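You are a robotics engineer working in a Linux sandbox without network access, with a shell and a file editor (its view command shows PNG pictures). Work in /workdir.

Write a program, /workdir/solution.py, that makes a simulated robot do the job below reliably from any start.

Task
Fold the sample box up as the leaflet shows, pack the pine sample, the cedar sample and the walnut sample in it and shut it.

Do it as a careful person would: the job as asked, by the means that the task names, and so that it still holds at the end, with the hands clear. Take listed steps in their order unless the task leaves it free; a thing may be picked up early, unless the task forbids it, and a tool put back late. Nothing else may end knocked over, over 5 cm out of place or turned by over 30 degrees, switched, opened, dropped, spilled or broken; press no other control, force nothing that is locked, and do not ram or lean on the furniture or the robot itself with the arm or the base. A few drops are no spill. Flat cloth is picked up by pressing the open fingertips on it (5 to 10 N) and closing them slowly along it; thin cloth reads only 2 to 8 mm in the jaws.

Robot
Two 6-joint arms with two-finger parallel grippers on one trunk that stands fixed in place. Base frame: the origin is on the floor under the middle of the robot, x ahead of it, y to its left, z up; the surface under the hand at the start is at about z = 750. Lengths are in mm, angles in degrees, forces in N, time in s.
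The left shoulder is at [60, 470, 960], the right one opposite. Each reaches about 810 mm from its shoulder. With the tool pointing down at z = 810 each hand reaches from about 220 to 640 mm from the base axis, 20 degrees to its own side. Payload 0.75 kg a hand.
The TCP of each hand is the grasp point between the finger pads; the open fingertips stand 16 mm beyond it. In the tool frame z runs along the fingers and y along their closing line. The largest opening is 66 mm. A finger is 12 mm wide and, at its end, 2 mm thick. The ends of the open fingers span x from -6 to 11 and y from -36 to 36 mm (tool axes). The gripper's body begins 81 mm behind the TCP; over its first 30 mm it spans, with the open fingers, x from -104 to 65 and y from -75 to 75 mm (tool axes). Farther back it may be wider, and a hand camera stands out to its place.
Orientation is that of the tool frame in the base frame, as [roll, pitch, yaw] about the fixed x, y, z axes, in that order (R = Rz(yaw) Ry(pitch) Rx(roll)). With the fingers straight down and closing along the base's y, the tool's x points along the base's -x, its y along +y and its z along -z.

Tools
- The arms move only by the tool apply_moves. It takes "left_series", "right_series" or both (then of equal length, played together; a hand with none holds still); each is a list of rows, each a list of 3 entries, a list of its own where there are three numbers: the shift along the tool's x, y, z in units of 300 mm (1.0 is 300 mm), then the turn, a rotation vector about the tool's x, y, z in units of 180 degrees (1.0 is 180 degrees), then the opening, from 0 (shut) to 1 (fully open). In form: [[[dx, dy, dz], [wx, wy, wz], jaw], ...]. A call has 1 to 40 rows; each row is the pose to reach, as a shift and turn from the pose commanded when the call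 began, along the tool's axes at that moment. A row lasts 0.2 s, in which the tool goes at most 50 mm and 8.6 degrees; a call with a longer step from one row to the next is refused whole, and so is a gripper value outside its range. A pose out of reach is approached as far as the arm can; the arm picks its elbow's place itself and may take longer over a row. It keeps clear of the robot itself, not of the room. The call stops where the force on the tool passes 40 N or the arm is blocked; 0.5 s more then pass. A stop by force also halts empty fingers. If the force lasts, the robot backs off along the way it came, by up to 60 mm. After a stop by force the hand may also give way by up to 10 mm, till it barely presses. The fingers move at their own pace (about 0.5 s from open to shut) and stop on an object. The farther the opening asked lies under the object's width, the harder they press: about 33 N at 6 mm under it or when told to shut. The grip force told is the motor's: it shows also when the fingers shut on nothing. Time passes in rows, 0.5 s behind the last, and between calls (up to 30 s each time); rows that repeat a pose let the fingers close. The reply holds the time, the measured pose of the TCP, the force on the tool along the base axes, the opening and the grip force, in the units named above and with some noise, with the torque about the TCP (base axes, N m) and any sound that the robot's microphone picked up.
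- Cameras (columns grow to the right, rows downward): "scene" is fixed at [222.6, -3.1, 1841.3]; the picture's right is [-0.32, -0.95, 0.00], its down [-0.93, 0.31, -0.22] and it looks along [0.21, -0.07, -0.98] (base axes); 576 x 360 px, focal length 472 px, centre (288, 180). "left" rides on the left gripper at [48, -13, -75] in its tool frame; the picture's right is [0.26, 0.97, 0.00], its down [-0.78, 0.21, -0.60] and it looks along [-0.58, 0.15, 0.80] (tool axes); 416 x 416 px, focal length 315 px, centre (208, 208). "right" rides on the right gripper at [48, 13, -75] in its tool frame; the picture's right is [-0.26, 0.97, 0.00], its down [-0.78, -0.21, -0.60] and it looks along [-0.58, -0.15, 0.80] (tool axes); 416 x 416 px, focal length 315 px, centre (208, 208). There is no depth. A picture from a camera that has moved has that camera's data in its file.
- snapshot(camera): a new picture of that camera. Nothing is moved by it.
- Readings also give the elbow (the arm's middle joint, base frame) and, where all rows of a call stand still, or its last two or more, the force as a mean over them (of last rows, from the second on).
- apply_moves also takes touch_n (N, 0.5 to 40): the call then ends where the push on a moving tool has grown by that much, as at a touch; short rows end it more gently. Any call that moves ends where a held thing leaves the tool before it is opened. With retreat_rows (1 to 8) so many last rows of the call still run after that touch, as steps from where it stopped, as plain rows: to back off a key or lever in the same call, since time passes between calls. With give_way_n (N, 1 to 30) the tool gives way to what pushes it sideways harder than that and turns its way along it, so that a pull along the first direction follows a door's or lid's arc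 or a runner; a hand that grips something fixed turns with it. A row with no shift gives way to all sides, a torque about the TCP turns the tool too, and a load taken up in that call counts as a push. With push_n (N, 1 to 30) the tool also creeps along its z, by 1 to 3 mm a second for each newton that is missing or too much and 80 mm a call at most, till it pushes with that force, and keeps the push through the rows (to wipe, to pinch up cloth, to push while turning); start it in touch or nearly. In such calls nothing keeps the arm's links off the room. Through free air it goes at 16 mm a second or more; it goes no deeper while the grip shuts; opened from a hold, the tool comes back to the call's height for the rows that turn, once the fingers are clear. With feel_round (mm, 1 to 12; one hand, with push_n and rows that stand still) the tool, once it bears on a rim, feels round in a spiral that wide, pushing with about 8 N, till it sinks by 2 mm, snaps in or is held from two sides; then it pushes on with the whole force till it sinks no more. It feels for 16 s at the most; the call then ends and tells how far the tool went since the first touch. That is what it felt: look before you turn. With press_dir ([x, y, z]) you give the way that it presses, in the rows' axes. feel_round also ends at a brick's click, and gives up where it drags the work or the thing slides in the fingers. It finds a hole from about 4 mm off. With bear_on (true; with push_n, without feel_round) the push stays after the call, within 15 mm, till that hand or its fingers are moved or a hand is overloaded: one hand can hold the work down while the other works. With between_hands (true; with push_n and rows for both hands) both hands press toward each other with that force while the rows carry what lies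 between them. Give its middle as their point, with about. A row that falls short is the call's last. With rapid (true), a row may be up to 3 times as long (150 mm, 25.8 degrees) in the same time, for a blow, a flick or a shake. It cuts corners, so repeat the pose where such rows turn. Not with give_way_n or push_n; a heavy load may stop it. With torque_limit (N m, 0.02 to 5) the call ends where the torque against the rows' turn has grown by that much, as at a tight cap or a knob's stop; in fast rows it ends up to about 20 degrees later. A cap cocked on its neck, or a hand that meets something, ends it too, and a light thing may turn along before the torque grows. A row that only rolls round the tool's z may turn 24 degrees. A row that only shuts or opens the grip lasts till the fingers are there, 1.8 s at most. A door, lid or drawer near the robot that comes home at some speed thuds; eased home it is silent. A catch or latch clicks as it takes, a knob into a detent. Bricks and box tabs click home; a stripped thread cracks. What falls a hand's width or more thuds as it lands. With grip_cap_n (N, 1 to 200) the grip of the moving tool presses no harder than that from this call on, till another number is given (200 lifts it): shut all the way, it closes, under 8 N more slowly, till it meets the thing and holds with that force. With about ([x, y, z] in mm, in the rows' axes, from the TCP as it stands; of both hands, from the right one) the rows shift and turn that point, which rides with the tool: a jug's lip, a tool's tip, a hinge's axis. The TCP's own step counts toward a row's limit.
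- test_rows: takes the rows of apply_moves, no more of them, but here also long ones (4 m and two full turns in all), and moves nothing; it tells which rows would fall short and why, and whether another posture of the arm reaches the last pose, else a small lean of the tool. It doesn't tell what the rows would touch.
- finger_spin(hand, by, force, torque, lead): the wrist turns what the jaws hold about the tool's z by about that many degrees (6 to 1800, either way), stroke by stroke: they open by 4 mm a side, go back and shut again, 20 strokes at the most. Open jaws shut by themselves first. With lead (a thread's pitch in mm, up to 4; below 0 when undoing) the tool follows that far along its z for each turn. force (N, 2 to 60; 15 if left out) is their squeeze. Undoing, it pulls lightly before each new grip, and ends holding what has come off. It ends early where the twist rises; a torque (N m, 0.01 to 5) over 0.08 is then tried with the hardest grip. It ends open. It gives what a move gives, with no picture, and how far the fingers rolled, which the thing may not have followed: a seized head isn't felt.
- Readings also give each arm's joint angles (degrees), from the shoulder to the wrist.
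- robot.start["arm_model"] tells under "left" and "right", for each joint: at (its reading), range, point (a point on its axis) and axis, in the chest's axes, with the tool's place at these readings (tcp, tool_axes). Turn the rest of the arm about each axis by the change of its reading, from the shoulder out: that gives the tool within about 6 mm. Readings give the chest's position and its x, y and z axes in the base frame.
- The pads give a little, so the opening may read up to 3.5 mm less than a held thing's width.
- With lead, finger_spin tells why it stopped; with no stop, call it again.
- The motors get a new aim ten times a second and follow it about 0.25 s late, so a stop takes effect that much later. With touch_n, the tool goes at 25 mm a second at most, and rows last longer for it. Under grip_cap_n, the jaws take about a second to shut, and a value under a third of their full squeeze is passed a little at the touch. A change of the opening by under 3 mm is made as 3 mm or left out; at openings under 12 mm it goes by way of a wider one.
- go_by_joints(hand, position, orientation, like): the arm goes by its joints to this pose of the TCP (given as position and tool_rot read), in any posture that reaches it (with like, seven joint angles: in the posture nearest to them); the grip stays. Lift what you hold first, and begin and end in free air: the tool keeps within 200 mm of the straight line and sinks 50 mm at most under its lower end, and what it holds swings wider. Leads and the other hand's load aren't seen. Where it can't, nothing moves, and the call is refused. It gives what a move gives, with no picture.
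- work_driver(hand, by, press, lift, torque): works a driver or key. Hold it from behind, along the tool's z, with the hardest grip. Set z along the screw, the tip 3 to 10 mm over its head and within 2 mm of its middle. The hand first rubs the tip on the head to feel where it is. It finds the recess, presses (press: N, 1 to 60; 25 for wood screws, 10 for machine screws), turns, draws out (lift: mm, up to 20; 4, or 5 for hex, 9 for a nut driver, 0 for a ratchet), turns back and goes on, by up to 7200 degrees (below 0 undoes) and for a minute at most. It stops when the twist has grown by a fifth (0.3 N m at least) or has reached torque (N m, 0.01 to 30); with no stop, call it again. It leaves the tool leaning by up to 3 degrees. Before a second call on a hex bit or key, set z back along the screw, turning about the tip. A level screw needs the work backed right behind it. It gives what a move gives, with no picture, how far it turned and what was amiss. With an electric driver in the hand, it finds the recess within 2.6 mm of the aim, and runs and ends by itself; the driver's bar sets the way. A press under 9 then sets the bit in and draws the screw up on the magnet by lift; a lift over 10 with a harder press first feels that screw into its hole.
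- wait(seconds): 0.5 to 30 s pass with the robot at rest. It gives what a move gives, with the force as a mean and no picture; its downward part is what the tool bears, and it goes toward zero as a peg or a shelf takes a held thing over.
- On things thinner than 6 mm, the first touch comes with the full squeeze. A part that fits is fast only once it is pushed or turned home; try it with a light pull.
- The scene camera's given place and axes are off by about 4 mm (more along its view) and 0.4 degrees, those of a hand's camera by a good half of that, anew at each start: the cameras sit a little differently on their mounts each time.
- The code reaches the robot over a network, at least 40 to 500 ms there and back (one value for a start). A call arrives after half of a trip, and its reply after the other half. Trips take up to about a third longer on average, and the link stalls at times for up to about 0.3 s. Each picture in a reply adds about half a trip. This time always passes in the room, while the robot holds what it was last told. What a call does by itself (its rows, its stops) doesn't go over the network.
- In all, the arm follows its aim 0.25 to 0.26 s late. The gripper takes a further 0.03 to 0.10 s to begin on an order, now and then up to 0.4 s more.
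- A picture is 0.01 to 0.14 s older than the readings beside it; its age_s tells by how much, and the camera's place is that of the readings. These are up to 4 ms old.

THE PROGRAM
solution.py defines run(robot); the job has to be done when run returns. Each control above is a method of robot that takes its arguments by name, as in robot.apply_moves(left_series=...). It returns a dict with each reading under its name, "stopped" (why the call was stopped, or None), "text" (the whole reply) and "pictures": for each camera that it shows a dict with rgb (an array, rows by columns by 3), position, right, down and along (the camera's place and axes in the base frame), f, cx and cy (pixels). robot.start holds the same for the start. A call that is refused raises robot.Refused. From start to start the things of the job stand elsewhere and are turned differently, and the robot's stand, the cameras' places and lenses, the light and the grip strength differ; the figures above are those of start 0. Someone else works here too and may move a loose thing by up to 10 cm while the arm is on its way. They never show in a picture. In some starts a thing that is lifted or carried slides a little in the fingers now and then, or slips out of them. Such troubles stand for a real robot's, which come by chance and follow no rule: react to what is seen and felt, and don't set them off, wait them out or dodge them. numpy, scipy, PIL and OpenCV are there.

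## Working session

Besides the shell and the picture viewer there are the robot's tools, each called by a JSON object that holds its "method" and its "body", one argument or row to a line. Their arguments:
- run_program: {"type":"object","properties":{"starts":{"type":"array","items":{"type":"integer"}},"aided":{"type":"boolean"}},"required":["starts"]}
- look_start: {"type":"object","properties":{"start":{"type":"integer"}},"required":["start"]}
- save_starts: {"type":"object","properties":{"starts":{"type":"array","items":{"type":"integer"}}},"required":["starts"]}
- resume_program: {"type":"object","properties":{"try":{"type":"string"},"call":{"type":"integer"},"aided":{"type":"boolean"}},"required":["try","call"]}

Start 0 reads:
t: 0.0
left_position: [349.2, 45.5, 977.0]
left_tool_rot: [178.9, -0.8, 179.7]
left_force: [-0.2, -1.0, -0.5]
left_ft_torque: [0.03, 0.03, -0.01]
left_width: 65.9
left_finger_force: 0.1
left_joint angles: [55.7, 34.3, 0.0, 55.2, 0.1, 91.9, 55.4]
left_elbow: [183.1, 290.0, 1174.1]
right_position: [396.2, -267.9, 976.6]
right_tool_rot: [-179.4, -1.0, -179.8]
right_force: [0.1, 0.0, 0.1]
right_ft_torque: [0.01, -0.05, -0.02]
right_width: 65.9
right_finger_force: 0.0
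right_joint angles: [31.0, 8.9, 0.0, 94.8, 0.0, 77.6, 30.8]
right_elbow: [150.1, -416.1, 1247.0]
chest position: [-0.1, 0.0, 960.1]
chest axes: [[1.0, 0.0, 0.0], [0.0, 1.0, 0.0], [0.0, 0.0, 1.0]]
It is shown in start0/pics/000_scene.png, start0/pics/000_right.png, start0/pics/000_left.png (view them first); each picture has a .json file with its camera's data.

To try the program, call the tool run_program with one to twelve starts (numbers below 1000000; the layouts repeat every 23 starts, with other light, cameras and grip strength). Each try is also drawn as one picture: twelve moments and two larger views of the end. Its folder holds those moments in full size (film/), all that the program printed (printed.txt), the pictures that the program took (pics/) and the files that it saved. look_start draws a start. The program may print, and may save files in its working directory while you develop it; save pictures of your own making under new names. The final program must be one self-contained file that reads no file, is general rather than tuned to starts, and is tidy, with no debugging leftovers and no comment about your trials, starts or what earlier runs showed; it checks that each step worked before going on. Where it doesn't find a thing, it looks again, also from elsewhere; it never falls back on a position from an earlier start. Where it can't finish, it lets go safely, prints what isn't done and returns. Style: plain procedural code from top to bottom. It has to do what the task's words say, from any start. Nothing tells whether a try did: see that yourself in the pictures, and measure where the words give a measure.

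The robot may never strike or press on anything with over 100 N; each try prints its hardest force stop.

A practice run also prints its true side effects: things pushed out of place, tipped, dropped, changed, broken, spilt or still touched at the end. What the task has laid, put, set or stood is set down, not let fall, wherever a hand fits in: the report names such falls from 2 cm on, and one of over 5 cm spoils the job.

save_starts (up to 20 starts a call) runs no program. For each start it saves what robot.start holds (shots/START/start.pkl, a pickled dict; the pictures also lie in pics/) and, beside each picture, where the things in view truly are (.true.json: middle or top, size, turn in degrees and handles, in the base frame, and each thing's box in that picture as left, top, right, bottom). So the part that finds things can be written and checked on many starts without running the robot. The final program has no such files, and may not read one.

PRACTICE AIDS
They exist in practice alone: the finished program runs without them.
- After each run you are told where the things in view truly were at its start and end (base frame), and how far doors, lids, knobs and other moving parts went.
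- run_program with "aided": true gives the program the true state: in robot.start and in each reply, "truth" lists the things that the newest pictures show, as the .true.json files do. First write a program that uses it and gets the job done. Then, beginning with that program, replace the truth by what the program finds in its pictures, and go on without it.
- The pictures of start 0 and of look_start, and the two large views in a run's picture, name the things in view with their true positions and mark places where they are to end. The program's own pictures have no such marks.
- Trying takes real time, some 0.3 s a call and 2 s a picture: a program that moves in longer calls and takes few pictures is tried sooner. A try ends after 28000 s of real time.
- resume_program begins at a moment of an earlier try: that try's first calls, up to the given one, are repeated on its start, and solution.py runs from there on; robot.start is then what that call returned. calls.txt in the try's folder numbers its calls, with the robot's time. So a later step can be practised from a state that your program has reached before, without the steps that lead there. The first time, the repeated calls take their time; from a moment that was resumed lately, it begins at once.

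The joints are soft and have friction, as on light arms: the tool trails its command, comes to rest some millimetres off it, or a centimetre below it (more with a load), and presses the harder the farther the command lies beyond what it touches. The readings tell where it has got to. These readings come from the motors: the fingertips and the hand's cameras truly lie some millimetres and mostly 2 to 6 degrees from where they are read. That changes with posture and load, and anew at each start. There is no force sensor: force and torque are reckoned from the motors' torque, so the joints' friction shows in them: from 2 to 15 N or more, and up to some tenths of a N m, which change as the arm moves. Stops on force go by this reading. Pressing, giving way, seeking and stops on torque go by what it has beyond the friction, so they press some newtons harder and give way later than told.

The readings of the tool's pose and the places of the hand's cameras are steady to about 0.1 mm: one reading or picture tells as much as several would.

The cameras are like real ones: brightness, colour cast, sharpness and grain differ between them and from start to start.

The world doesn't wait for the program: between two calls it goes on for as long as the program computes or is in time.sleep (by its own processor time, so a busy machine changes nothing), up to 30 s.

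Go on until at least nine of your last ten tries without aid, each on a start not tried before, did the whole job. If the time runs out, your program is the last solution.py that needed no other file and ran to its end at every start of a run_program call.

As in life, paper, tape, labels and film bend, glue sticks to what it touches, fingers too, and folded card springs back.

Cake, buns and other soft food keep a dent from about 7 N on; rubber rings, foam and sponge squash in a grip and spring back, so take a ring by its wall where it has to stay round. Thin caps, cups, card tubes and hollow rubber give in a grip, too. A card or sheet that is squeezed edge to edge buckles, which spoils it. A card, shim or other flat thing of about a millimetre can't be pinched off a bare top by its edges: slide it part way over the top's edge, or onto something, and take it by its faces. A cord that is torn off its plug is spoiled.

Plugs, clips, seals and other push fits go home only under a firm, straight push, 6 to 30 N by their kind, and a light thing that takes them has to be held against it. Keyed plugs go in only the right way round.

```bash
cd /workdir; ls -laR . | head -50; cat start0/pics/*.json; nproc; free -g; python3 -c "import cv2, scipy, numpy; print(cv2.__version__, scipy.__version__, numpy.__version__)"
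```

```text
.:
total 16
drwxr-xr-x  4 agent agent 4096 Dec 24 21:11 .
drwxr-xr-x 22 root  root  4096 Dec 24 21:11 ..
drwxr-xr-x  2 agent agent 4096 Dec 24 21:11 pics
drwxr-xr-x  3 agent agent 4096 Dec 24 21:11 start0

./pics:
total 8
drwxr-xr-x 2 agent agent 4096 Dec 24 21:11 .
drwxr-xr-x 4 agent agent 4096 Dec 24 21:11 ..

./start0:
total 12
drwxr-xr-x 3 agent agent 4096 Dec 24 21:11 .
drwxr-xr-x 4 agent agent 4096 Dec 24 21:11 ..
drwxr-xr-x 2 agent agent 4096 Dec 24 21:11 pics

./start0/pics:
total 764
drwxr-xr-x 2 agent agent   4096 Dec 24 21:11 .
drwxr-xr-x 3 agent agent   4096 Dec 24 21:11 ..
-rw-r--r-- 1 agent agent    195 Jan  1  1970 000_left.json
-rw-r--r-- 1 agent agent 221158 Jan  1  1970 000_left.png
-rw-r--r-- 1 agent agent    199 Jan  1  1970 000_right.json
-rw-r--r-- 1 agent agent 233381 Jan  1  1970 000_right.png
-rw-r--r-- 1 agent agent    195 Jan  1  1970 000_scene.json
-rw-r--r-- 1 agent agent 307006 Jan  1  1970 000_scene.png
{"position": [302.7, 31.6, 1052.6], "right": [-0.2505, 0.9679, 0.0215], "down": [0.7859, 0.1904, 0.5883], "along": [0.5653, 0.1644, -0.8083], "f": 315.0, "cx": 208.0, "cy": 208.0, "age_s": 0.034}{"position": [349.4, -254.7, 1052.5], "right": [0.2531, 0.9673, -0.0161], "down": [0.7876, -0.1962, 0.5842], "along": [0.5618, -0.1605, -0.8115], "f": 315.0, "cx": 208.0, "cy": 208.0, "age_s": 0.031}{"position": [222.6, -3.1, 1841.3], "right": [-0.316, -0.9488, 0.0], "down": [-0.9257, 0.3084, -0.2189], "along": [0.2077, -0.0692, -0.9758], "f": 472.4, "cx": 288.0, "cy": 180.0, "age_s": 0.103}2
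               total        used        free      shared  buff/cache   available
Mem:               3           0           3           0           0           3
Swap:              0           0           0
4.12.0 1.16.1 2.3.5
```

View /workdir/start0/pics/000_scene.png

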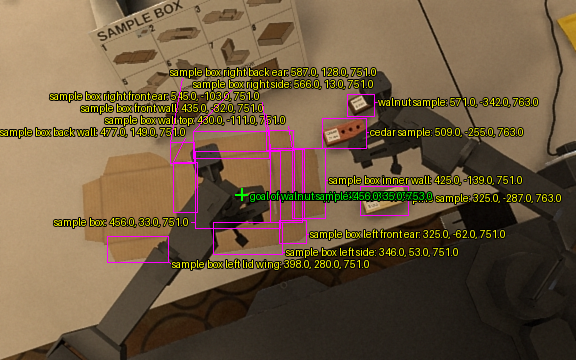

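View /workdir/start0/pics/000_right.png

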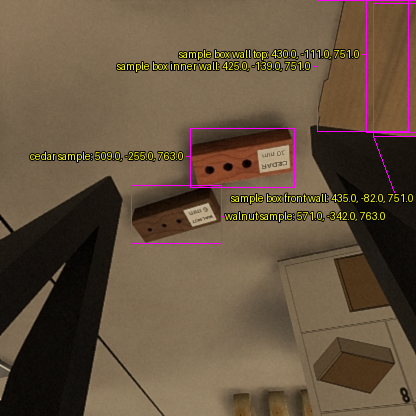

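View /workdir/start0/pics/000_left.png

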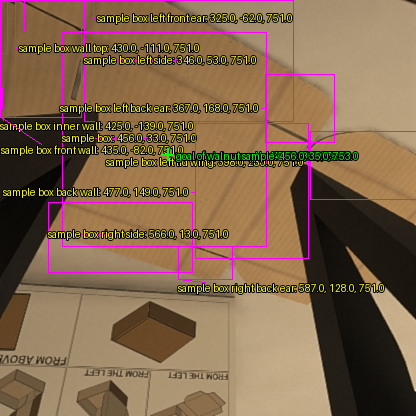

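{"method": "save_starts", "body": {
  "starts": [0,1,2,3,4,5,6,7,8,9,10,11,12,13,14,15,16,17,18,19]
}}

```text
shots/0: start.pkl, pics/000_scene.true.json, pics/000_right.true.json, pics/000_left.true.json
shots/1: start.pkl, pics/000_scene.true.json, pics/000_right.true.json, pics/000_left.true.json
shots/2: start.pkl, pics/000_scene.true.json, pics/000_right.true.json, pics/000_left.true.json
shots/3: start.pkl, pics/000_scene.true.json, pics/000_right.true.json, pics/000_left.true.json
shots/4: start.pkl, pics/000_scene.true.json, pics/000_right.true.json, pics/000_left.true.json
shots/5: start.pkl, pics/000_scene.true.json, pics/000_right.true.json, pics/000_left.true.json
shots/6: start.pkl, pics/000_scene.true.json, pics/000_right.true.json, pics/000_left.true.json
shots/7: start.pkl, pics/000_scene.true.json, pics/000_right.true.json, pics/000_left.true.json
shots/8: start.pkl, pics/000_scene.true.json, pics/000_right.true.json, pics/000_left.true.json
shots/9: start.pkl, pics/000_scene.true.json, pics/000_right.true.json, pics/000_left.true.json
shots/10: start.pkl, pics/000_scene.true.json, pics/000_right.true.json, pics/000_left.true.json
shots/11: start.pkl, pics/000_scene.true.json, pics/000_right.true.json, pics/000_left.true.json
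shots/12: start.pkl, pics/000_scene.true.json, pics/000_right.true.json, pics/000_left.true.json
shots/13: start.pkl, pics/000_scene.true.json, pics/000_right.true.json, pics/000_left.true.json
shots/14: start.pkl, pics/000_scene.true.json, pics/000_right.true.json, pics/000_left.true.json
shots/15: start.pkl, pics/000_scene.true.json, pics/000_right.true.json, pics/000_left.true.json
shots/16: start.pkl, pics/000_scene.true.json, pics/000_right.true.json, pics/000_left.true.json
shots/17: start.pkl, pics/000_scene.true.json, pics/000_right.true.json, pics/000_left.true.json
shots/18: start.pkl, pics/000_scene.true.json, pics/000_right.true.json, pics/000_left.true.json
shots/19: start.pkl, pics/000_scene.true.json, pics/000_right.true.json, pics/000_left.true.json
```

{"method": "save_starts", "body": {
  "starts": [20,21,22]
}}

```text
shots/20: start.pkl, pics/000_scene.true.json, pics/000_right.true.json, pics/000_left.true.json
shots/21: start.pkl, pics/000_scene.true.json, pics/000_right.true.json, pics/000_left.true.json
shots/22: start.pkl, pics/000_scene.true.json, pics/000_right.true.json, pics/000_left.true.json
```

```bash
cd /workdir; ls -R shots/0; cat shots/0/pics/000_scene.true.json; echo; python3 -c "
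import pickle
s=pickle.load(open('shots/0/start.pkl','rb'))
for k,v in s.items():
    if k=='pictures':
        for c,p in v.items(): print(c,{a:(b if a!='rgb' else b.shape) for a,b in p.items()})
    else: print(k,':',v)
"
```

```text
shots/0:
pics
start.pkl

shots/0/pics:
000_left.json
000_left.png
000_left.true.json
000_right.json
000_right.png
000_right.true.json
000_scene.json
000_scene.png
000_scene.true.json
{"time_s": 0.0, "things": [{"name": "sample box", "centre": [456.0, 33.0, 751.0], "size": [173.0, 183.0, 3.0], "yaw": -10.0, "tilt": 0, "foot_top_z": [750.0, 753.0], "box": [195, 151, 280, 228]}, {"name": "pine sample", "centre": [325.0, -287.0, 763.0], "size": [100.0, 38.0, 26.0], "yaw": -91.0, "tilt": 0, "foot_top_z": [750.0, 776.0], "box": [360, 186, 408, 215]}, {"name": "sample box inside", "top": [456.0, 35.0, 753.0], "size": [146.0, 146.0], "yaw": -10.0}, {"name": "cedar sample", "centre": [509.0, -255.0, 763.0], "size": [100.0, 38.0, 26.0], "yaw": -90.0, "tilt": 0, "foot_top_z": [750.0, 776.0], "box": [322, 118, 366, 148]}, {"name": "walnut sample", "centre": [571.0, -342.0, 763.0], "size": [100.0, 38.0, 26.0], "yaw": -80.0, "tilt": 0, "foot_top_z": [750.0, 776.0], "box": [347, 94, 374, 116]}, {"name": "sample box left side", "centre": [346.0, 53.0, 751.0], "moves": "turns", "axis": [0.18, 0.98, 0.0], "pivot": [371.0, 49.0, 751.0], "now": 0.0, "shut_open": [90.0, 0.0], "box": [213, 222, 282, 254]}, {"name": "sample box left back ear", "centre": [367.0, 168.0, 751.0], "handles": [[381.0, 188.0, 751.0]], "moves": "turns", "axis": [0.98, -0.18, 0.0], "pivot": [361.0, 140.0, 751.0], "now": 0.0, "shut_open": [90.0, 0.0]}, {"name": "sample box left front ear", "centre": [325.0, -62.0, 751.0], "handles": [[331.0, -86.0, 751.0]], "moves": "turns", "axis": [-0.98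, 0.18, 0.0], "pivot": [329.0, -33.0, 751.0], "now": -0.0, "shut_open": [90.0, 0.0], "box": [279, 220, 306, 243]}, {"name": "sample box inner wall", "centre": [425.0, -139.0, 751.0], "handles": [[421.0, -155.0, 751.0]], "moves": "turns", "axis": [-0.98, 0.18, 0.0], "pivot": [429.0, -114.0, 751.0], "now": 0.0, "shut_open": [90.0, 0.0], "box": [294, 148, 325, 218]}, {"name": "sample box wall top", "centre": [430.0, -111.0, 751.0], "moves": "turns", "axis": [-0.98, 0.18, 0.0], "pivot": [430.0, -107.0, 751.0], "now": -0.0, "shut_open": [90.0, 0.0], "box": [292, 149, 304, 218]}, {"name": "sample box back wall", "centre": [477.0, 149.0, 751.0], "moves": "turns", "axis": [0.98, -0.18, 0.0], "pivot": [473.0, 123.0, 751.0], "now": -0.0, "shut_open": [90.0, 0.0], "box": [173, 162, 197, 212]}, {"name": "sample box front wall", "centre": [435.0, -82.0, 751.0], "moves": "turns", "axis": [-0.98, 0.18, 0.0], "pivot": [439.0, -57.0, 751.0], "now": -0.0, "shut_open": [90.0, 0.0], "box": [270, 148, 302, 222]}, {"name": "sample box right front ear", "centre": [545.0, -103.0, 751.0], "handles": [[537.0, -124.0, 751.0]], "moves": "turns", "axis": [-0.98, 0.18, 0.0], "pivot": [551.0, -74.0, 751.0], "now": -0.0, "shut_open": [90.0, 0.0], "box": [266, 130, 293, 150]}, {"name": "sample box right side", "centre": [566.0, 13.0, 751.0], "moves": "turns", "axis": [-0.18, -0.98, 0.0], "pivot": [541.0, 18.0, 751.0], "now": 0.0, "shut_open": [90.0, 0.0], "box": [193, 131, 269, 158]}, {"name": "sample box left lid wing", "centre": [398.0, 280.0, 751.0], "handles": [[385.0, 295.0, 751.0]], "moves": "turns", "axis": [0.18, 0.98, 0.0], "pivot": [417.0, 274.0, 751.0], "now": 0.0, "shut_open": [90.0, 0.0], "box": [107, 236, 168, 262]}, {"name": "sample box right back ear", "centre": [587.0, 128.0, 751.0], "handles":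 [[587.0, 150.0, 751.0]], "moves": "turns", "axis": [0.98, -0.18, 0.0], "pivot": [583.0, 100.0, 751.0], "now": 0.0, "shut_open": [90.0, 0.0], "box": [170, 142, 194, 163]}]}
stopped : None
text : t: 0.0
left_position: [349.2, 45.5, 977.0]
left_tool_rot: [178.9, -0.8, 179.7]
left_force: [-0.2, -1.0, -0.5]
left_ft_torque: [0.03, 0.03, -0.01]
left_width: 65.9
left_finger_force: 0.1
left_joint angles: [55.7, 34.3, 0.0, 55.2, 0.1, 91.9, 55.4]
left_elbow: [183.1, 290.0, 1174.1]
right_position: [396.2, -267.9, 976.6]
right_tool_rot: [-179.4, -1.0, -179.8]
right_force: [0.1, 0.0, 0.1]
right_ft_torque: [0.01, -0.05, -0.02]
right_width: 65.9
right_finger_force: 0.0
right_joint angles: [31.0, 8.9, 0.0, 94.8, 0.0, 77.6, 30.8]
right_elbow: [150.1, -416.1, 1247.0]
chest position: [-0.1, 0.0, 960.1]
chest axes: [[1.0, 0.0, 0.0], [0.0, 1.0, 0.0], [0.0, 0.0, 1.0]]
t : 0.0
left_position : [349.2, 45.5, 977.0]
left_tool_rot : [178.9, -0.8, 179.7]
left_force : [-0.2, -1.0, -0.5]
left_ft_torque : [0.03, 0.03, -0.01]
left_width : 65.9
left_finger_force : 0.1
left_joint angles : [55.7, 34.3, 0.0, 55.2, 0.1, 91.9, 55.4]
left_elbow : [183.1, 290.0, 1174.1]
right_position : [396.2, -267.9, 976.6]
right_tool_rot : [-179.4, -1.0, -179.8]
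right_force : [0.1, 0.0, 0.1]
right_ft_torque : [0.01, -0.05, -0.02]
right_width : 65.9
right_finger_force : 0.0
right_joint angles : [31.0, 8.9, 0.0, 94.8, 0.0, 77.6, 30.8]
right_elbow : [150.1, -416.1, 1247.0]
chest position : [-0.1, 0.0, 960.1]
chest axes : [[1.0, 0.0, 0.0], [0.0, 1.0, 0.0], [0.0, 0.0, 1.0]]
scene {'position': array([ 222.6,   -3.1, 1841.3]), 'right': array([-0.316 , -0.9488,  0.    ]), 'down': array([-0.9257,  0.3084, -0.2189]), 'along': array([ 0.2077, -0.0692, -0.9758]), 'f': 472.4, 'cx': 288.0, 'cy': 180.0, 'age_s': 0.103, 'rgb': (360, 576, 3)}
right {'position': array([ 349.4, -254.7, 1052.5]), 'right': array([ 0.2531,  0.9673, -0.0161]), 'down': array([ 0.7876, -0.1962,  0.5842]), 'along': array([ 0.5618, -0.1605, -0.8115]), 'f': 315.0, 'cx': 208.0, 'cy': 208.0, 'age_s': 0.031, 'rgb': (416, 416, 3)}
left {'position': array([ 302.7,   31.6, 1052.6]), 'right': array([-0.2505,  0.9679,  0.0215]), 'down': array([0.7859, 0.1904, 0.5883]), 'along': array([ 0.5653,  0.1644, -0.8083]), 'f': 315.0, 'cx': 208.0, 'cy': 208.0, 'age_s': 0.034, 'rgb': (416, 416, 3)}
arm_model : {'left': {'at': [55.71, 34.34, 0.0, 55.16, 0.08, 91.87, 55.37], 'range': [[-175.0, 175.0], [-104.0, 70.0], [0.0, 0.0], [2.0, 178.0], [-175.0, 175.0], [-105.0, 126.0], [-175.0, 175.0]], 'point': [[60.0, 470.0, -48.0], [60.0, 470.0, 0.0], [60.0, 470.0, 0.0], [183.0, 289.6, 214.1], [295.7, 124.3, 215.9], [352.0, 41.7, 216.7], [350.5, 43.7, 112.0]], 'axis': [[0.0, 0.0, -1.0], [0.8262, 0.5634, 0.0], [0.0, 0.0, 0.0], [0.8262, 0.5634, 0.0], [-0.5633, 0.8262, -0.0087], [0.8262, 0.5633, -0.0013], [0.0147, -0.0191, 0.9997]], 'slides': [False, False, False, False, False, False, False], 'tcp': [349.2, 45.5, 17.0], 'tool_axes': [[-0.9999, 0.005, 0.014], [0.0053, 0.9998, 0.0191], [-0.0139, 0.0191, -0.9997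]]}, 'right': {'at': [30.98, 8.86, 0.0, 94.8, 0.02, 77.56, 30.76], 'range': [[-175.0, 175.0], [-104.0, 70.0], [0.0, 0.0], [2.0, 178.0], [-175.0, 175.0], [-105.0, 126.0], [-175.0, 175.0]], 'point': [[60.0, -470.0, -48.1], [60.0, -470.0, 0.0], [60.0, -470.0, 0.0], [150.1, -415.9, 287.2], [316.7, -315.9, 240.0], [400.0, -265.9, 216.4], [398.1, -267.0, 111.7]], 'axis': [[0.0, 0.0, 1.0], [-0.5147, 0.8574, 0.0], [0.0, 0.0, 0.0], [-0.5147, 0.8574, 0.0], [0.8331, 0.5001, -0.2361], [-0.5146, 0.8574, 0.0003], [-0.0184, -0.0107, -0.9998]], 'slides': [False, False, False, False, False, False, False], 'tcp': [396.4, -268.0, 16.7], 'tool_axes': [[-0.9998, -0.0028, 0.0176], [-0.003, 0.9999, -0.0107], [-0.0176, -0.0107, -0.9998]]}}
```

```bash
cd /workdir; mkdir -p tmp; python3 -c "
from PIL import Image
for part,rng in enumerate([range(0,12),range(12,23)]):
    W=Image.new('RGB',(576*3,360*4))
    for i,s in enumerate(rng):
        W.paste(Image.open(f'shots/{s}/pics/000_scene.png'),((i%3)*576,(i//3)*360))
    W.save(f'tmp/m{part}.png')
Image.open('shots/0/pics/000_scene.png').resize((1728,1080),Image.LANCZOS).save('tmp/s0.png')
"
```

```text
(no output)
```

View /workdir/tmp/m0.png

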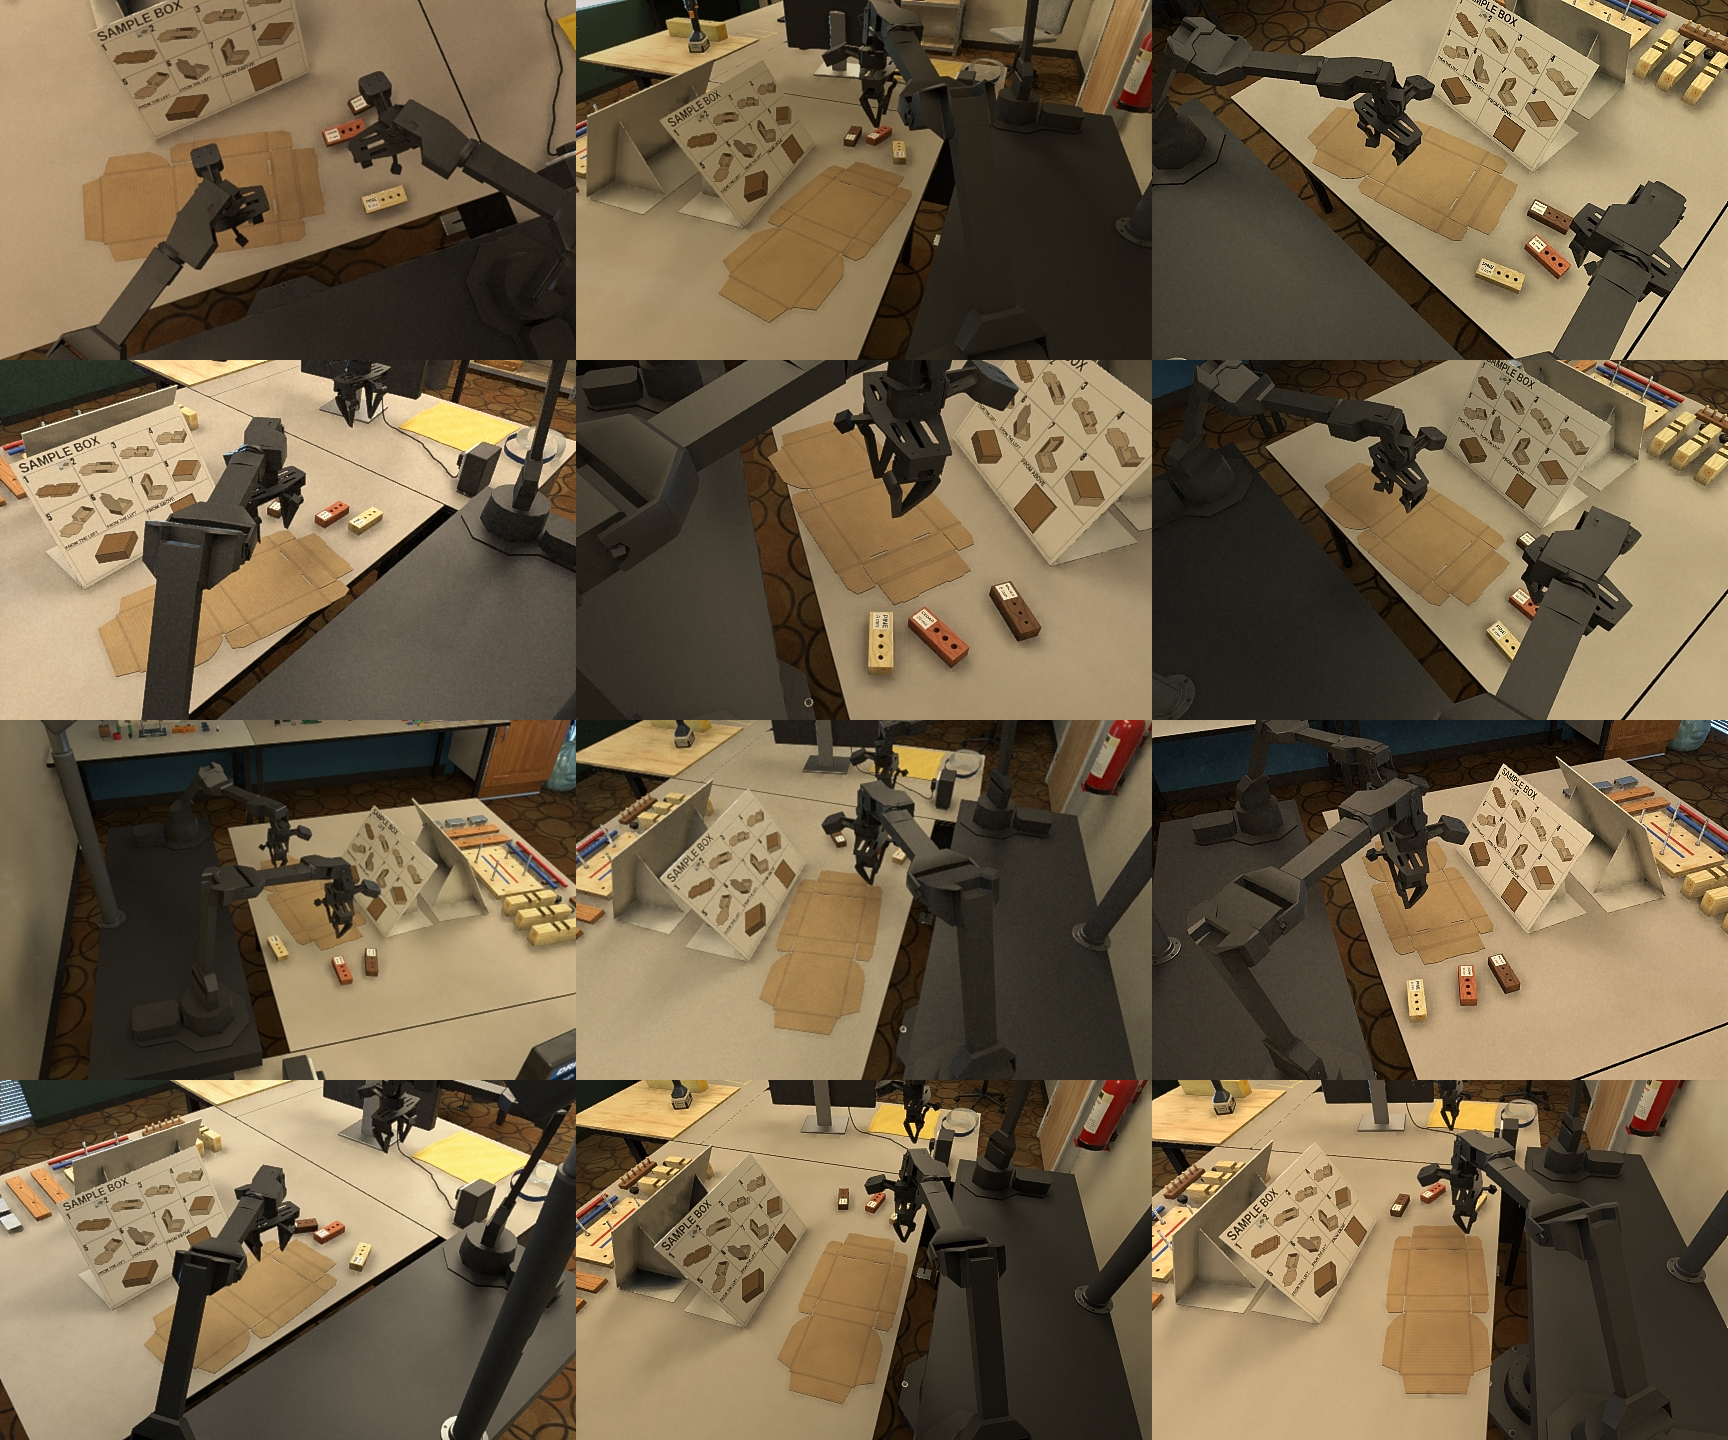

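View /workdir/tmp/m1.png

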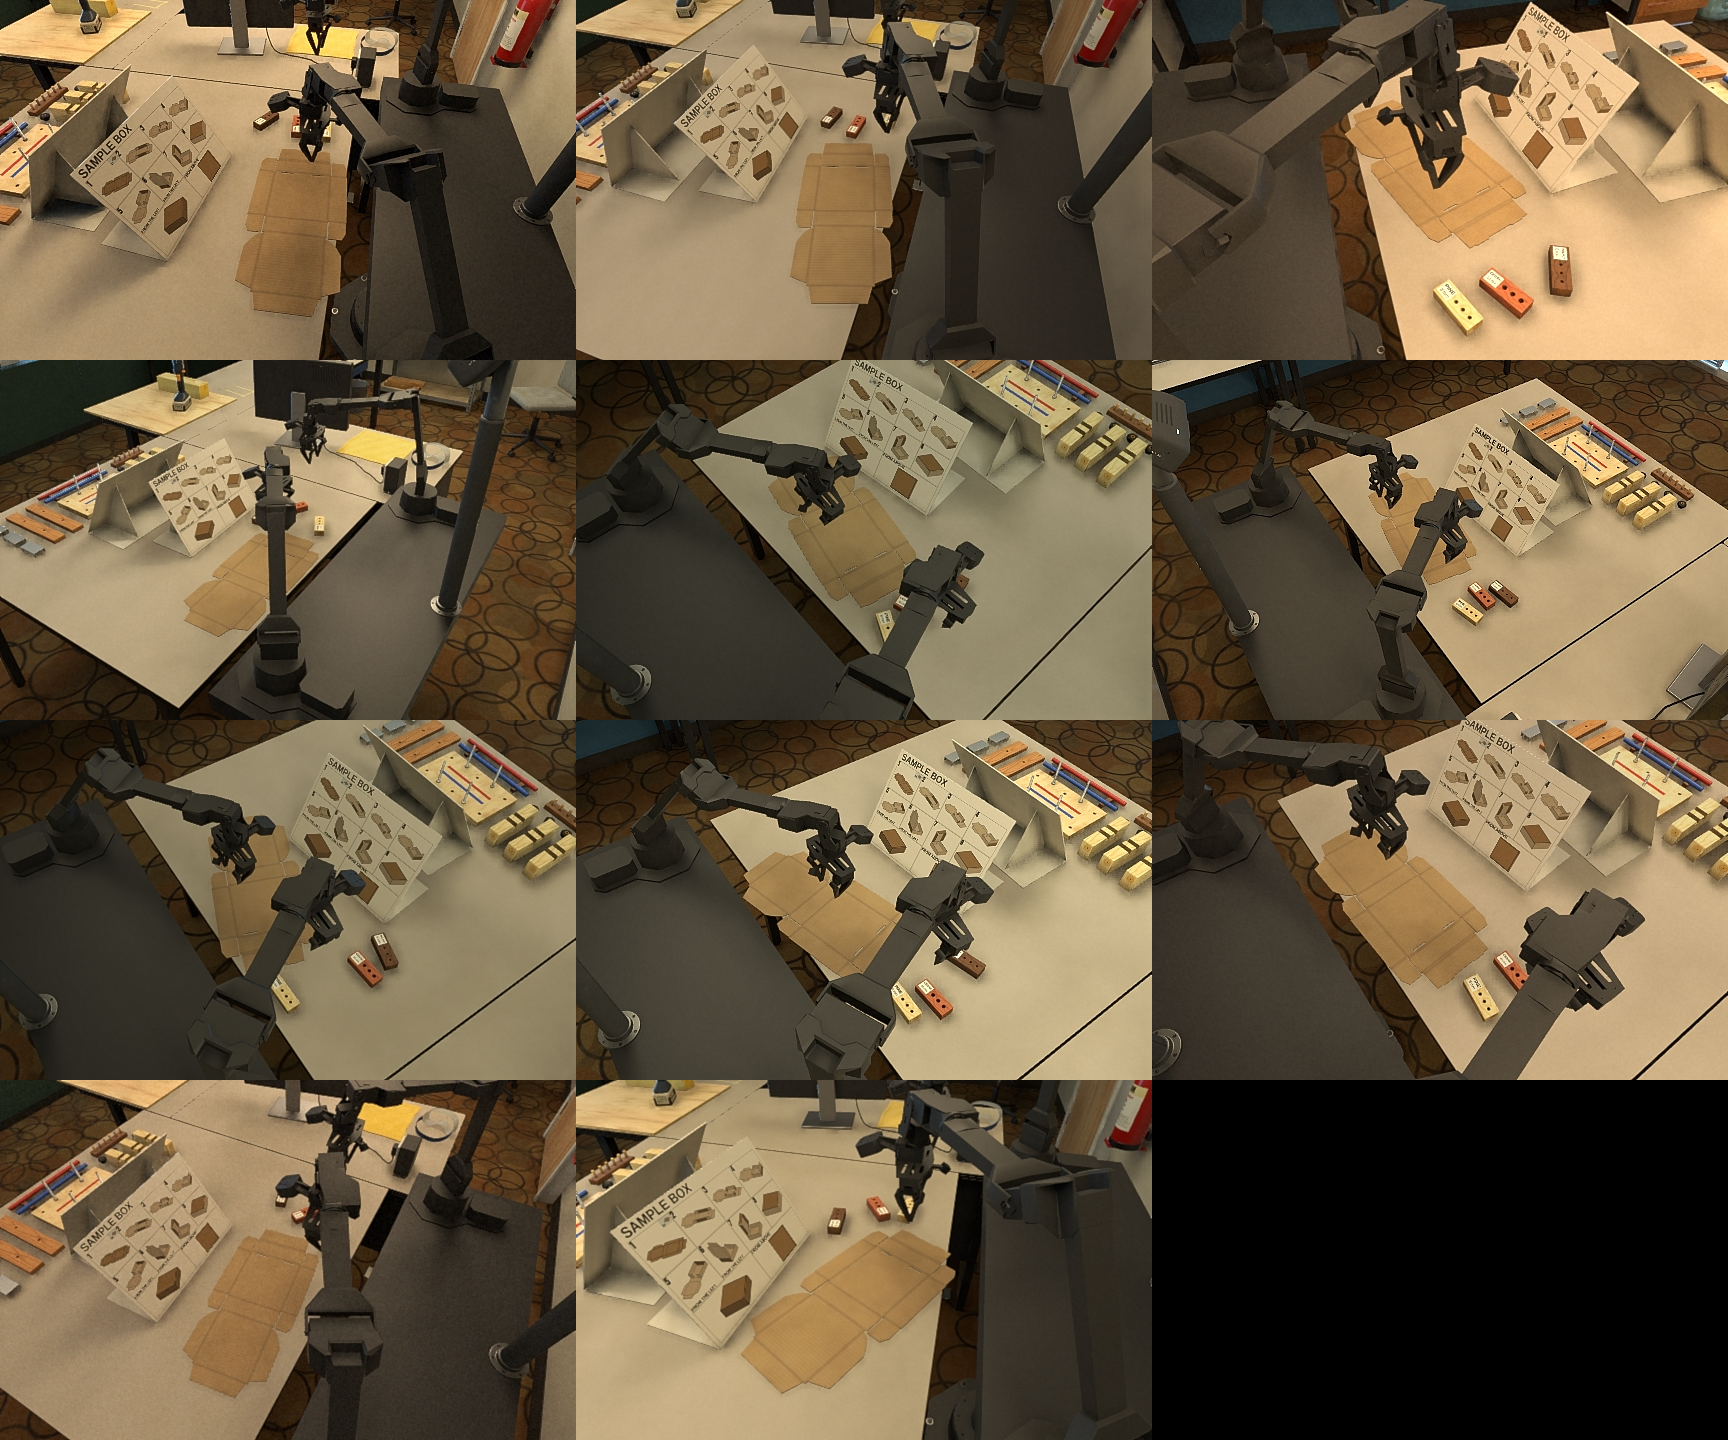

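View /workdir/tmp/s0.png

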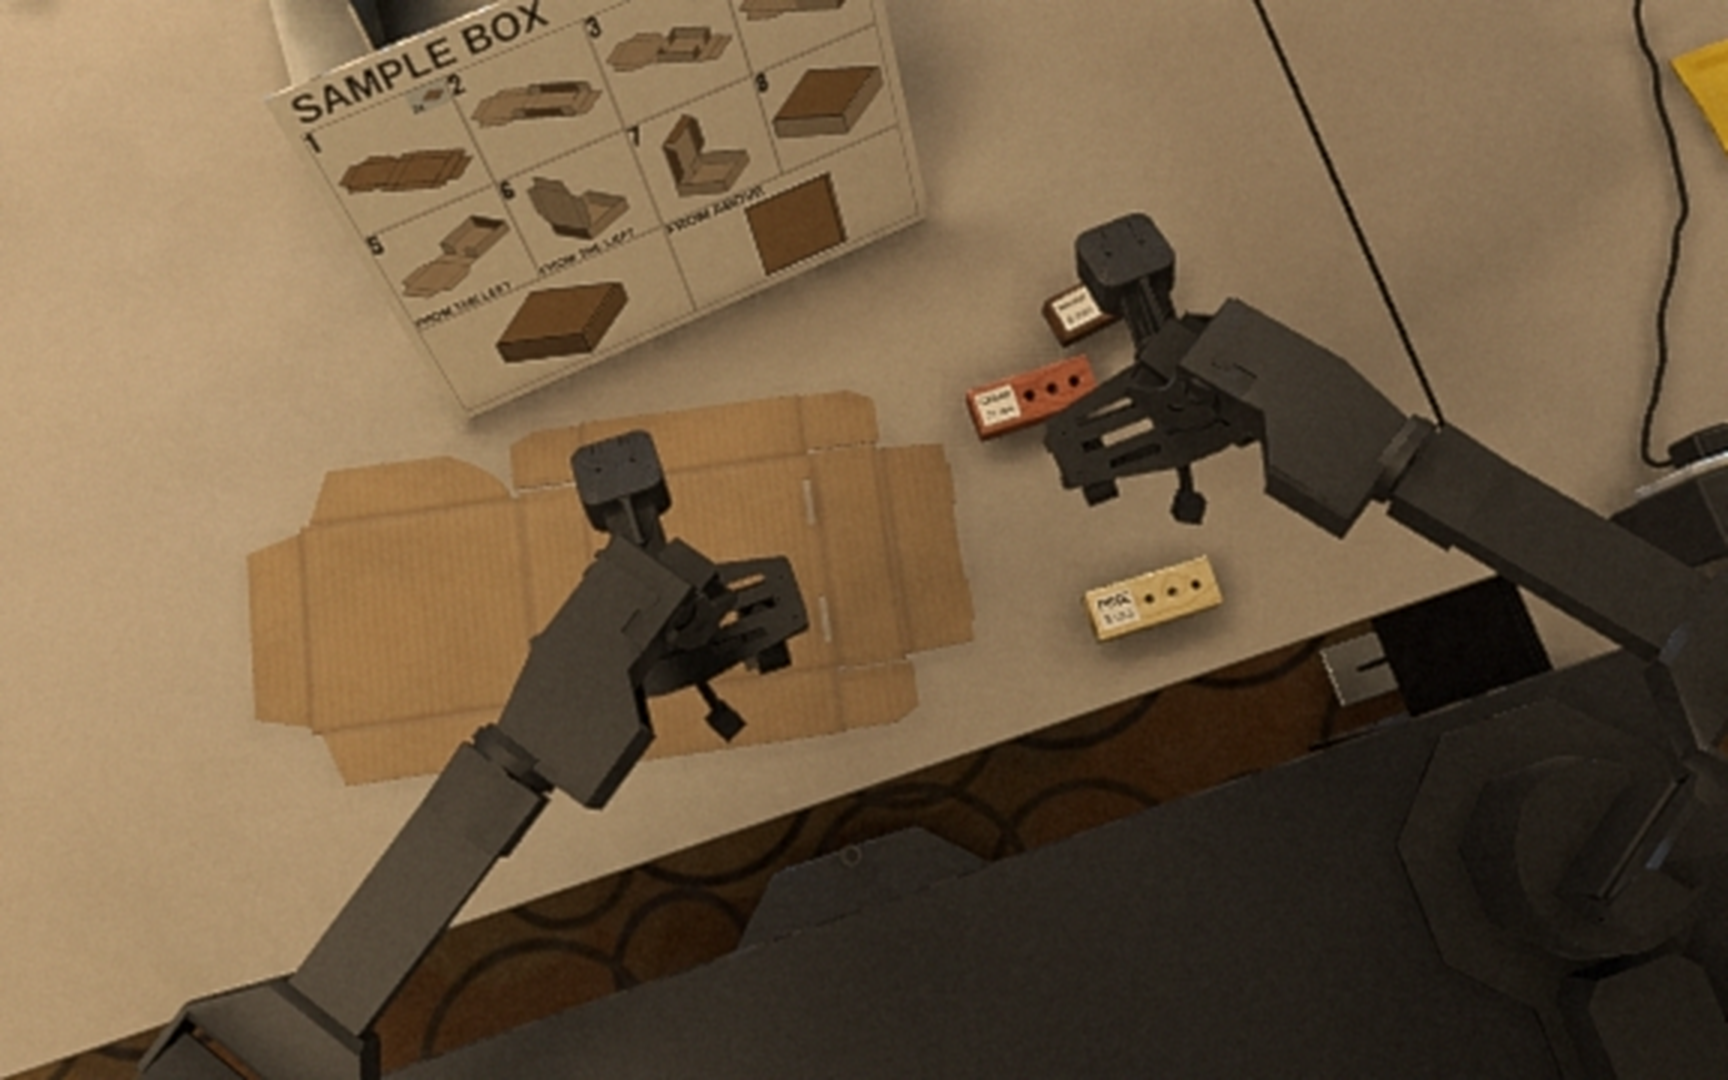

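```bash
cd /workdir; cat > tmp/truths.py <<'E'
import json,glob,numpy as np,pickle
allp={}
for s in range(23):
    T={}
    for f in glob.glob(f'shots/{s}/pics/*.true.json'):
        for t in json.load(open(f))['things']: T[t['name']]=t
    b=T['sample box']
    st=pickle.load(open(f'shots/{s}/start.pkl','rb'))
    sc=st['pictures']['scene']
    print(s,'box',b['centre'],b['size'],b['yaw'],'|',*[ (n[0],T[n+' sample']['centre'][:2],T[n+' sample']['yaw']) for n in ('pine','cedar','walnut') if n+' sample' in T],'| chest',st['chest position'], 'cam',sc['position'].round(),sc['f'])
    ax=None
    for n in ('sample box back wall',):
        ax=np.array(T[n]['axis'])
    y=np.radians(b['yaw']); 
    R=np.array([[np.cos(y),-np.sin(y),0],[np.sin(y),np.cos(y),0],[0,0,1]])
    c=np.array(b['centre'])
    for n,t in T.items():
        if 'pivot' in t:
            allp.setdefault(n,[]).append(np.r_[R.T@(np.array(t['centre'])-c),R.T@(np.array(t['pivot'])-c),R.T@np.array(t['axis']),R.T@(np.array(t.get('handles',[c])[0])-c), t['shut_open']])
        elif not n.endswith('sample') and n!='sample box': allp.setdefault(n,[]).append(np.r_[R.T@(np.array(t.get('centre',t.get('top')))-c),t['size']])
np.set_printoptions(suppress=True,linewidth=200,precision=1)
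for n,v in allp.items():
    v=np.array(v); print(n,len(v),np.median(v,0),v.std(0).max().round(1))
E
python3 tmp/truths.py
```

```text
0 box [456.0, 33.0, 751.0] [173.0, 183.0, 3.0] -10.0 | ('p', [325.0, -287.0], -91.0) ('c', [509.0, -255.0], -90.0) ('w', [571.0, -342.0], -80.0) | chest [-0.1, 0.0, 960.1] cam [ 223.   -3. 1841.] 472.4
1 box [441.0, 37.0, 751.0] [173.0, 183.0, 3.0] -10.0 | ('p', [374.0, -253.0], -72.0) ('c', [467.0, -335.0], -108.0) ('w', [547.0, -300.0], -84.0) | chest [-0.0, 0.1, 959.8] cam [ 135.  735. 1372.] 379.8
2 box [467.0, 12.0, 751.0] [173.0, 183.0, 3.0] 13.0 | ('p', [369.0, -282.0], -70.0) ('c', [476.0, -330.0], -95.0) ('w', [563.0, -276.0], -79.0) | chest [0.1, -0.1, 959.8] cam [  35. -422. 1652.] 426.6
3 box [401.0, 5.0, 751.0] [173.0, 183.0, 3.0] -13.0 | ('p', [365.0, -332.0], -92.0) ('c', [447.0, -291.0], -92.0) ('w', [576.0, -228.0], -76.0) | chest [0.1, -0.0, 960.0] cam [-128.  473. 1477.] 434.9
4 box [420.0, -1.0, 751.0] [173.0, 183.0, 3.0] 13.0 | ('p', [338.0, -282.0], -108.0) ('c', [428.0, -296.0], -67.0) ('w', [570.0, -284.0], -88.0) | chest [-0.0, 0.2, 960.2] cam [ 203. -682. 1442.] 494.5
5 box [420.0, 15.0, 751.0] [173.0, 183.0, 3.0] 7.0 | ('p', [358.0, -317.0], -94.0) ('c', [462.0, -292.0], -87.0) ('w', [594.0, -193.0], -91.0) | chest [-0.0, -0.0, 960.0] cam [  38. -460. 1581.] 393.9
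6 box [488.0, -5.0, 751.0] [173.0, 183.0, 3.0] 12.0 | ('p', [309.0, -184.0], -80.0) ('c', [484.0, -326.0], -90.0) ('w', [587.0, -314.0], -108.0) | chest [0.1, 0.1, 960.1] cam [   76. -1320.  1912.] 494.5
7 box [474.0, 46.0, 751.0] [173.0, 183.0, 3.0] 8.0 | ('p', [334.0, -297.0], -104.0) ('c', [439.0, -285.0], -111.0) ('w', [590.0, -323.0], -52.0) | chest [0.2, 0.0, 960.1] cam [ 175.  713. 1548.] 357.4
8 box [452.0, 20.0, 751.0] [173.0, 183.0, 3.0] 0.0 | ('p', [316.0, -282.0], -103.0) ('c', [440.0, -281.0], -108.0) ('w', [534.0, -278.0], -90.0) | chest [0.0, 0.2, 960.0] cam [ 129. -954. 1662.] 494.5
9 box [429.0, -27.0, 751.0] [173.0, 183.0, 3.0] 6.0 | ('p', [336.0, -298.0], -63.0) ('c', [478.0, -308.0], -90.0) ('w', [557.0, -262.0], -119.0) | chest [0.1, 0.0, 960.0] cam [-365.  569. 1705.] 494.5
10 box [415.0, 32.0, 751.0] [173.0, 183.0, 3.0] 1.0 | ('p', [345.0, -292.0], -109.0) ('c', [449.0, -342.0], -102.0) ('w', [571.0, -330.0], -74.0) | chest [0.1, 0.0, 960.0] cam [ 218.  661. 1543.] 342.3
11 box [426.0, 21.0, 751.0] [173.0, 183.0, 3.0] 9.0 | ('p', [342.0, -305.0], -108.0) ('c', [502.0, -342.0], -120.0) ('w', [602.0, -254.0], -96.0) | chest [-0.1, 0.1, 960.1] cam [ 315.  690. 1488.] 346.3
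12 box [386.0, -4.0, 751.0] [173.0, 183.0, 3.0] 5.0 | ('p', [354.0, -311.0], -85.0) ('c', [454.0, -314.0], -83.0) ('w', [572.0, -326.0], -118.0) | chest [0.0, -0.1, 959.9] cam [ 265.  677. 1514.] 350.0
13 box [407.0, 33.0, 751.0] [173.0, 183.0, 3.0] 17.0 | ('p', [355.0, -329.0], -91.0) ('c', [463.0, -239.0], -94.0) ('w', [566.0, -263.0], -99.0) | chest [0.1, -0.1, 959.9] cam [ 156.  653. 1523.] 334.0
14 box [453.0, 42.0, 751.0] [173.0, 183.0, 3.0] 19.0 | ('p', [371.0, -297.0], -70.0) ('c', [467.0, -294.0], -62.0) ('w', [588.0, -279.0], -114.0) | chest [0.1, 0.1, 960.0] cam [ 229. -669. 1479.] 431.9
15 box [405.0, 35.0, 751.0] [173.0, 183.0, 3.0] 2.0 | ('p', [362.0, -259.0], -61.0) ('c', [508.0, -316.0], -121.0) ('w', [589.0, -198.0], -86.0) | chest [-0.1, -0.1, 959.9] cam [-399. 1135. 1827.] 494.5
16 box [441.0, 10.0, 751.0] [173.0, 183.0, 3.0] -11.0 | ('p', [329.0, -266.0], -115.0) ('c', [418.0, -266.0], -74.0) ('w', [557.0, -261.0], -75.0) | chest [-0.1, 0.1, 959.9] cam [ -23. -577. 1929.] 494.5
17 box [470.0, 45.0, 751.0] [173.0, 183.0, 3.0] -9.0 | ('p', [400.0, -302.0], -76.0) ('c', [474.0, -278.0], -87.0) ('w', [539.0, -311.0], -81.0) | chest [0.1, 0.0, 960.0] cam [-153. -960. 2115.] 494.5
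18 box [420.0, 11.0, 751.0] [173.0, 183.0, 3.0] -22.0 | ('p', [316.0, -256.0], -90.0) ('c', [536.0, -317.0], -87.0) ('w', [613.0, -305.0], -107.0) | chest [0.0, -0.1, 959.9] cam [  40. -691. 1952.] 494.5
19 box [396.0, 12.0, 751.0] [173.0, 183.0, 3.0] 15.0 | ('p', [372.0, -276.0], -93.0) ('c', [440.0, -309.0], -89.0) ('w', [577.0, -272.0], -76.0) | chest [0.1, -0.1, 960.0] cam [ -40. -692. 1850.] 494.5
20 box [392.0, 28.0, 751.0] [173.0, 183.0, 3.0] 5.0 | ('p', [394.0, -252.0], -98.0) ('c', [494.0, -246.0], -91.0) ('w', [588.0, -267.0], -116.0) | chest [-0.1, 0.2, 960.0] cam [ 147. -449. 1628.] 393.4
21 box [468.0, 25.0, 751.0] [173.0, 183.0, 3.0] 8.0 | ('p', [333.0, -211.0], -111.0) ('c', [478.0, -281.0], -123.0) ('w', [597.0, -329.0], -74.0) | chest [0.1, -0.1, 960.0] cam [ 109.  525. 1649.] 345.7
22 box [415.0, 30.0, 751.0] [173.0, 183.0, 3.0] -28.0 | ('p', [391.0, -268.0], -98.0) ('c', [481.0, -254.0], -55.0) ('w', [583.0, -164.0], -83.0) | chest [-0.1, -0.0, 960.0] cam [ 280.  713. 1419.] 387.5
sample box inside 23 [  0.   2.   2. 146. 146.] 0.5
sample box left side 23 [-112.3    0.3    0.   -86.6    0.3    0.     0.     1.     0.     0.     0.     0.    90.     0. ] 0.6
sample box left back ear 23 [-111.7  116.9    0.  -112.7   88.4    0.     1.    -0.     0.  -101.4  138.9    0.    90.     0. ] 0.7
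sample box left front ear 23 [-112.1 -117.3    0.  -113.   -88.     0.    -1.     0.     0.  -102.1 -140.     0.    90.     0. ] 0.8
sample box inner wall 22 [  -0.4 -174.6    0.    -0.3 -149.5    0.    -1.     0.     0.    -0.3 -191.7    0.    90.     0. ] 0.9
sample box wall top 23 [  -0.4 -146.1    0.    -0.3 -142.6    0.    -1.     0.     0.     0.     0.     0.    90.     0. ] 0.9
sample box back wall 23 [  0.3 117.3   0.    0.1  91.7   0.    1.   -0.    0.    0.    0.    0.   90.    0. ] 0.6
sample box front wall 23 [  -0.3 -117.2    0.    -0.4  -91.6    0.    -1.     0.     0.     0.     0.     0.    90.     0. ] 0.7
sample box right front ear 12 [ 112.1 -117.5    0.   112.6  -88.1    0.    -1.    -0.     0.   107.6 -140.1    0.    90.     0. ] 0.8
sample box right side 23 [112.2  -0.4   0.   86.4  -0.1   0.   -0.   -1.    0.    0.    0.    0.   90.    0. ] 0.7
sample box left lid wing 19 [-101.3  233.     0.   -81.5  229.5    0.     0.     1.     0.  -116.1  244.5    0.    90.     0. ] 1.1
sample box right back ear 22 [112.1 116.6   0.  112.8  88.1   0.    1.   -0.    0.  108.  138.5   0.   90.    0. ] 0.9
sample box lid 17 [  0.8 229.2   0.    0.3 142.6   0.    1.   -0.    0.    0.    0.    0.   90.    0. ] 1.1
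```

```bash
cd /workdir; cat > lib0.py <<'E'
import numpy as np, json
from scipy.spatial.transform import Rotation as Rot
from PIL import Image
np.set_printoptions(suppress=True,precision=1,linewidth=200)
def pose(r,h):
    return np.array(r[h+'_position'],float), Rot.from_euler('xyz',r[h+'_tool_rot'],degrees=True).as_matrix()
def down(yaw=0,pitch=0,roll=0):
    # yaw about z, pitch: fingers lean toward +x (camera looks further), roll: fingers lean to +y
    R0=np.diag([-1.,1,-1])
    return Rot.from_euler('z',yaw,degrees=True).as_matrix()@Rot.from_euler('y',-pitch,degrees=True).as_matrix()@Rot.from_euler('x',roll,degrees=True).as_matrix()@R0
class S: pass
def init(robot):
    S.robot=robot; S.r=robot.start
    S.cmd={h:pose(robot.start,h) for h in('left','right')}
    S.jaw={h:robot.start[h+'_width']/66 for h in('left','right')}
    S.jaw={h:min(1,v) for h,v in S.jaw.items()}
def go(step=40,astep=7,hold=0,**kw):
    tg={h:kw.pop(h) for h in('left','right') if h in kw}
    n=1
    for h,(p,R,j) in tg.items():
        p0,R0=S.cmd[h]
        n=max(n,int(np.ceil(np.linalg.norm(np.array(p)-p0)/step)),int(np.ceil(np.degrees(Rot.from_matrix(R0.T@R).magnitude())/astep)))
    a={}
    for h,(p,R,j) in tg.items():
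        p0,R0=S.cmd[h]
        d=R0.T@(np.array(p)-p0)/300; w=Rot.from_matrix(R0.T@R).as_rotvec()/np.pi
        a[h+'_series']=[[list(d*min(k,n)/n),list(w*min(k,n)/n),j] for k in range(1,n+1+hold)]
        S.cmd[h]=(np.array(p,float),R); S.jaw[h]=j
    S.r=S.robot.apply_moves(**a,**kw)
    for h in tg:
        p,R=pose(S.r,h)
        print(h,'t',S.r['t'],'cmd',S.cmd[h][0],'err',p-S.cmd[h][0],'rot',np.degrees(Rot.from_matrix(R@S.cmd[h][1].T).as_rotvec()),'F',S.r[h+'_force'],'w',S.r[h+'_width'],S.r['stopped'])
    return S.r
E
cat > body.py <<'E'
import pickle
def run(robot):
    init(robot)
    print(robot.start.keys())
    print([m for m in dir(robot) if not m.startswith('_')])
    r=go(left=([500,160,950],down(0,10),1),right=([420,-300,980],down(0,0),1))
    print(r['text']); print(r.keys(), r['pictures'].keys())
    r=robot.snapshot(camera='left'); print(r['text']); print(r.keys())
    for y in (230,130,30):
        go(left=([600,y,960],down(-10,30),1)); robot.snapshot(camera='left')
        go(left=([620,y,890],down(-10,30),1)); robot.snapshot(camera='left')
    for y in (330,230,130,30):
        go(left=([400,y,950],down(0,-25),1)); r=robot.snapshot(camera='left')
    go(left=([350,400,1000],down(0,0),1),right=([420,-80,900],down(0,-25),1)); r=robot.snapshot(camera='right')
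    go(right=([350,-400,1000],down(0,0),1)); r=robot.snapshot(camera='scene')
    for t in r['truth']['things'] if isinstance(r['truth'],dict) else r['truth']: print(t)
E
cat lib0.py body.py > solution.py
```

```text
(no output)
```

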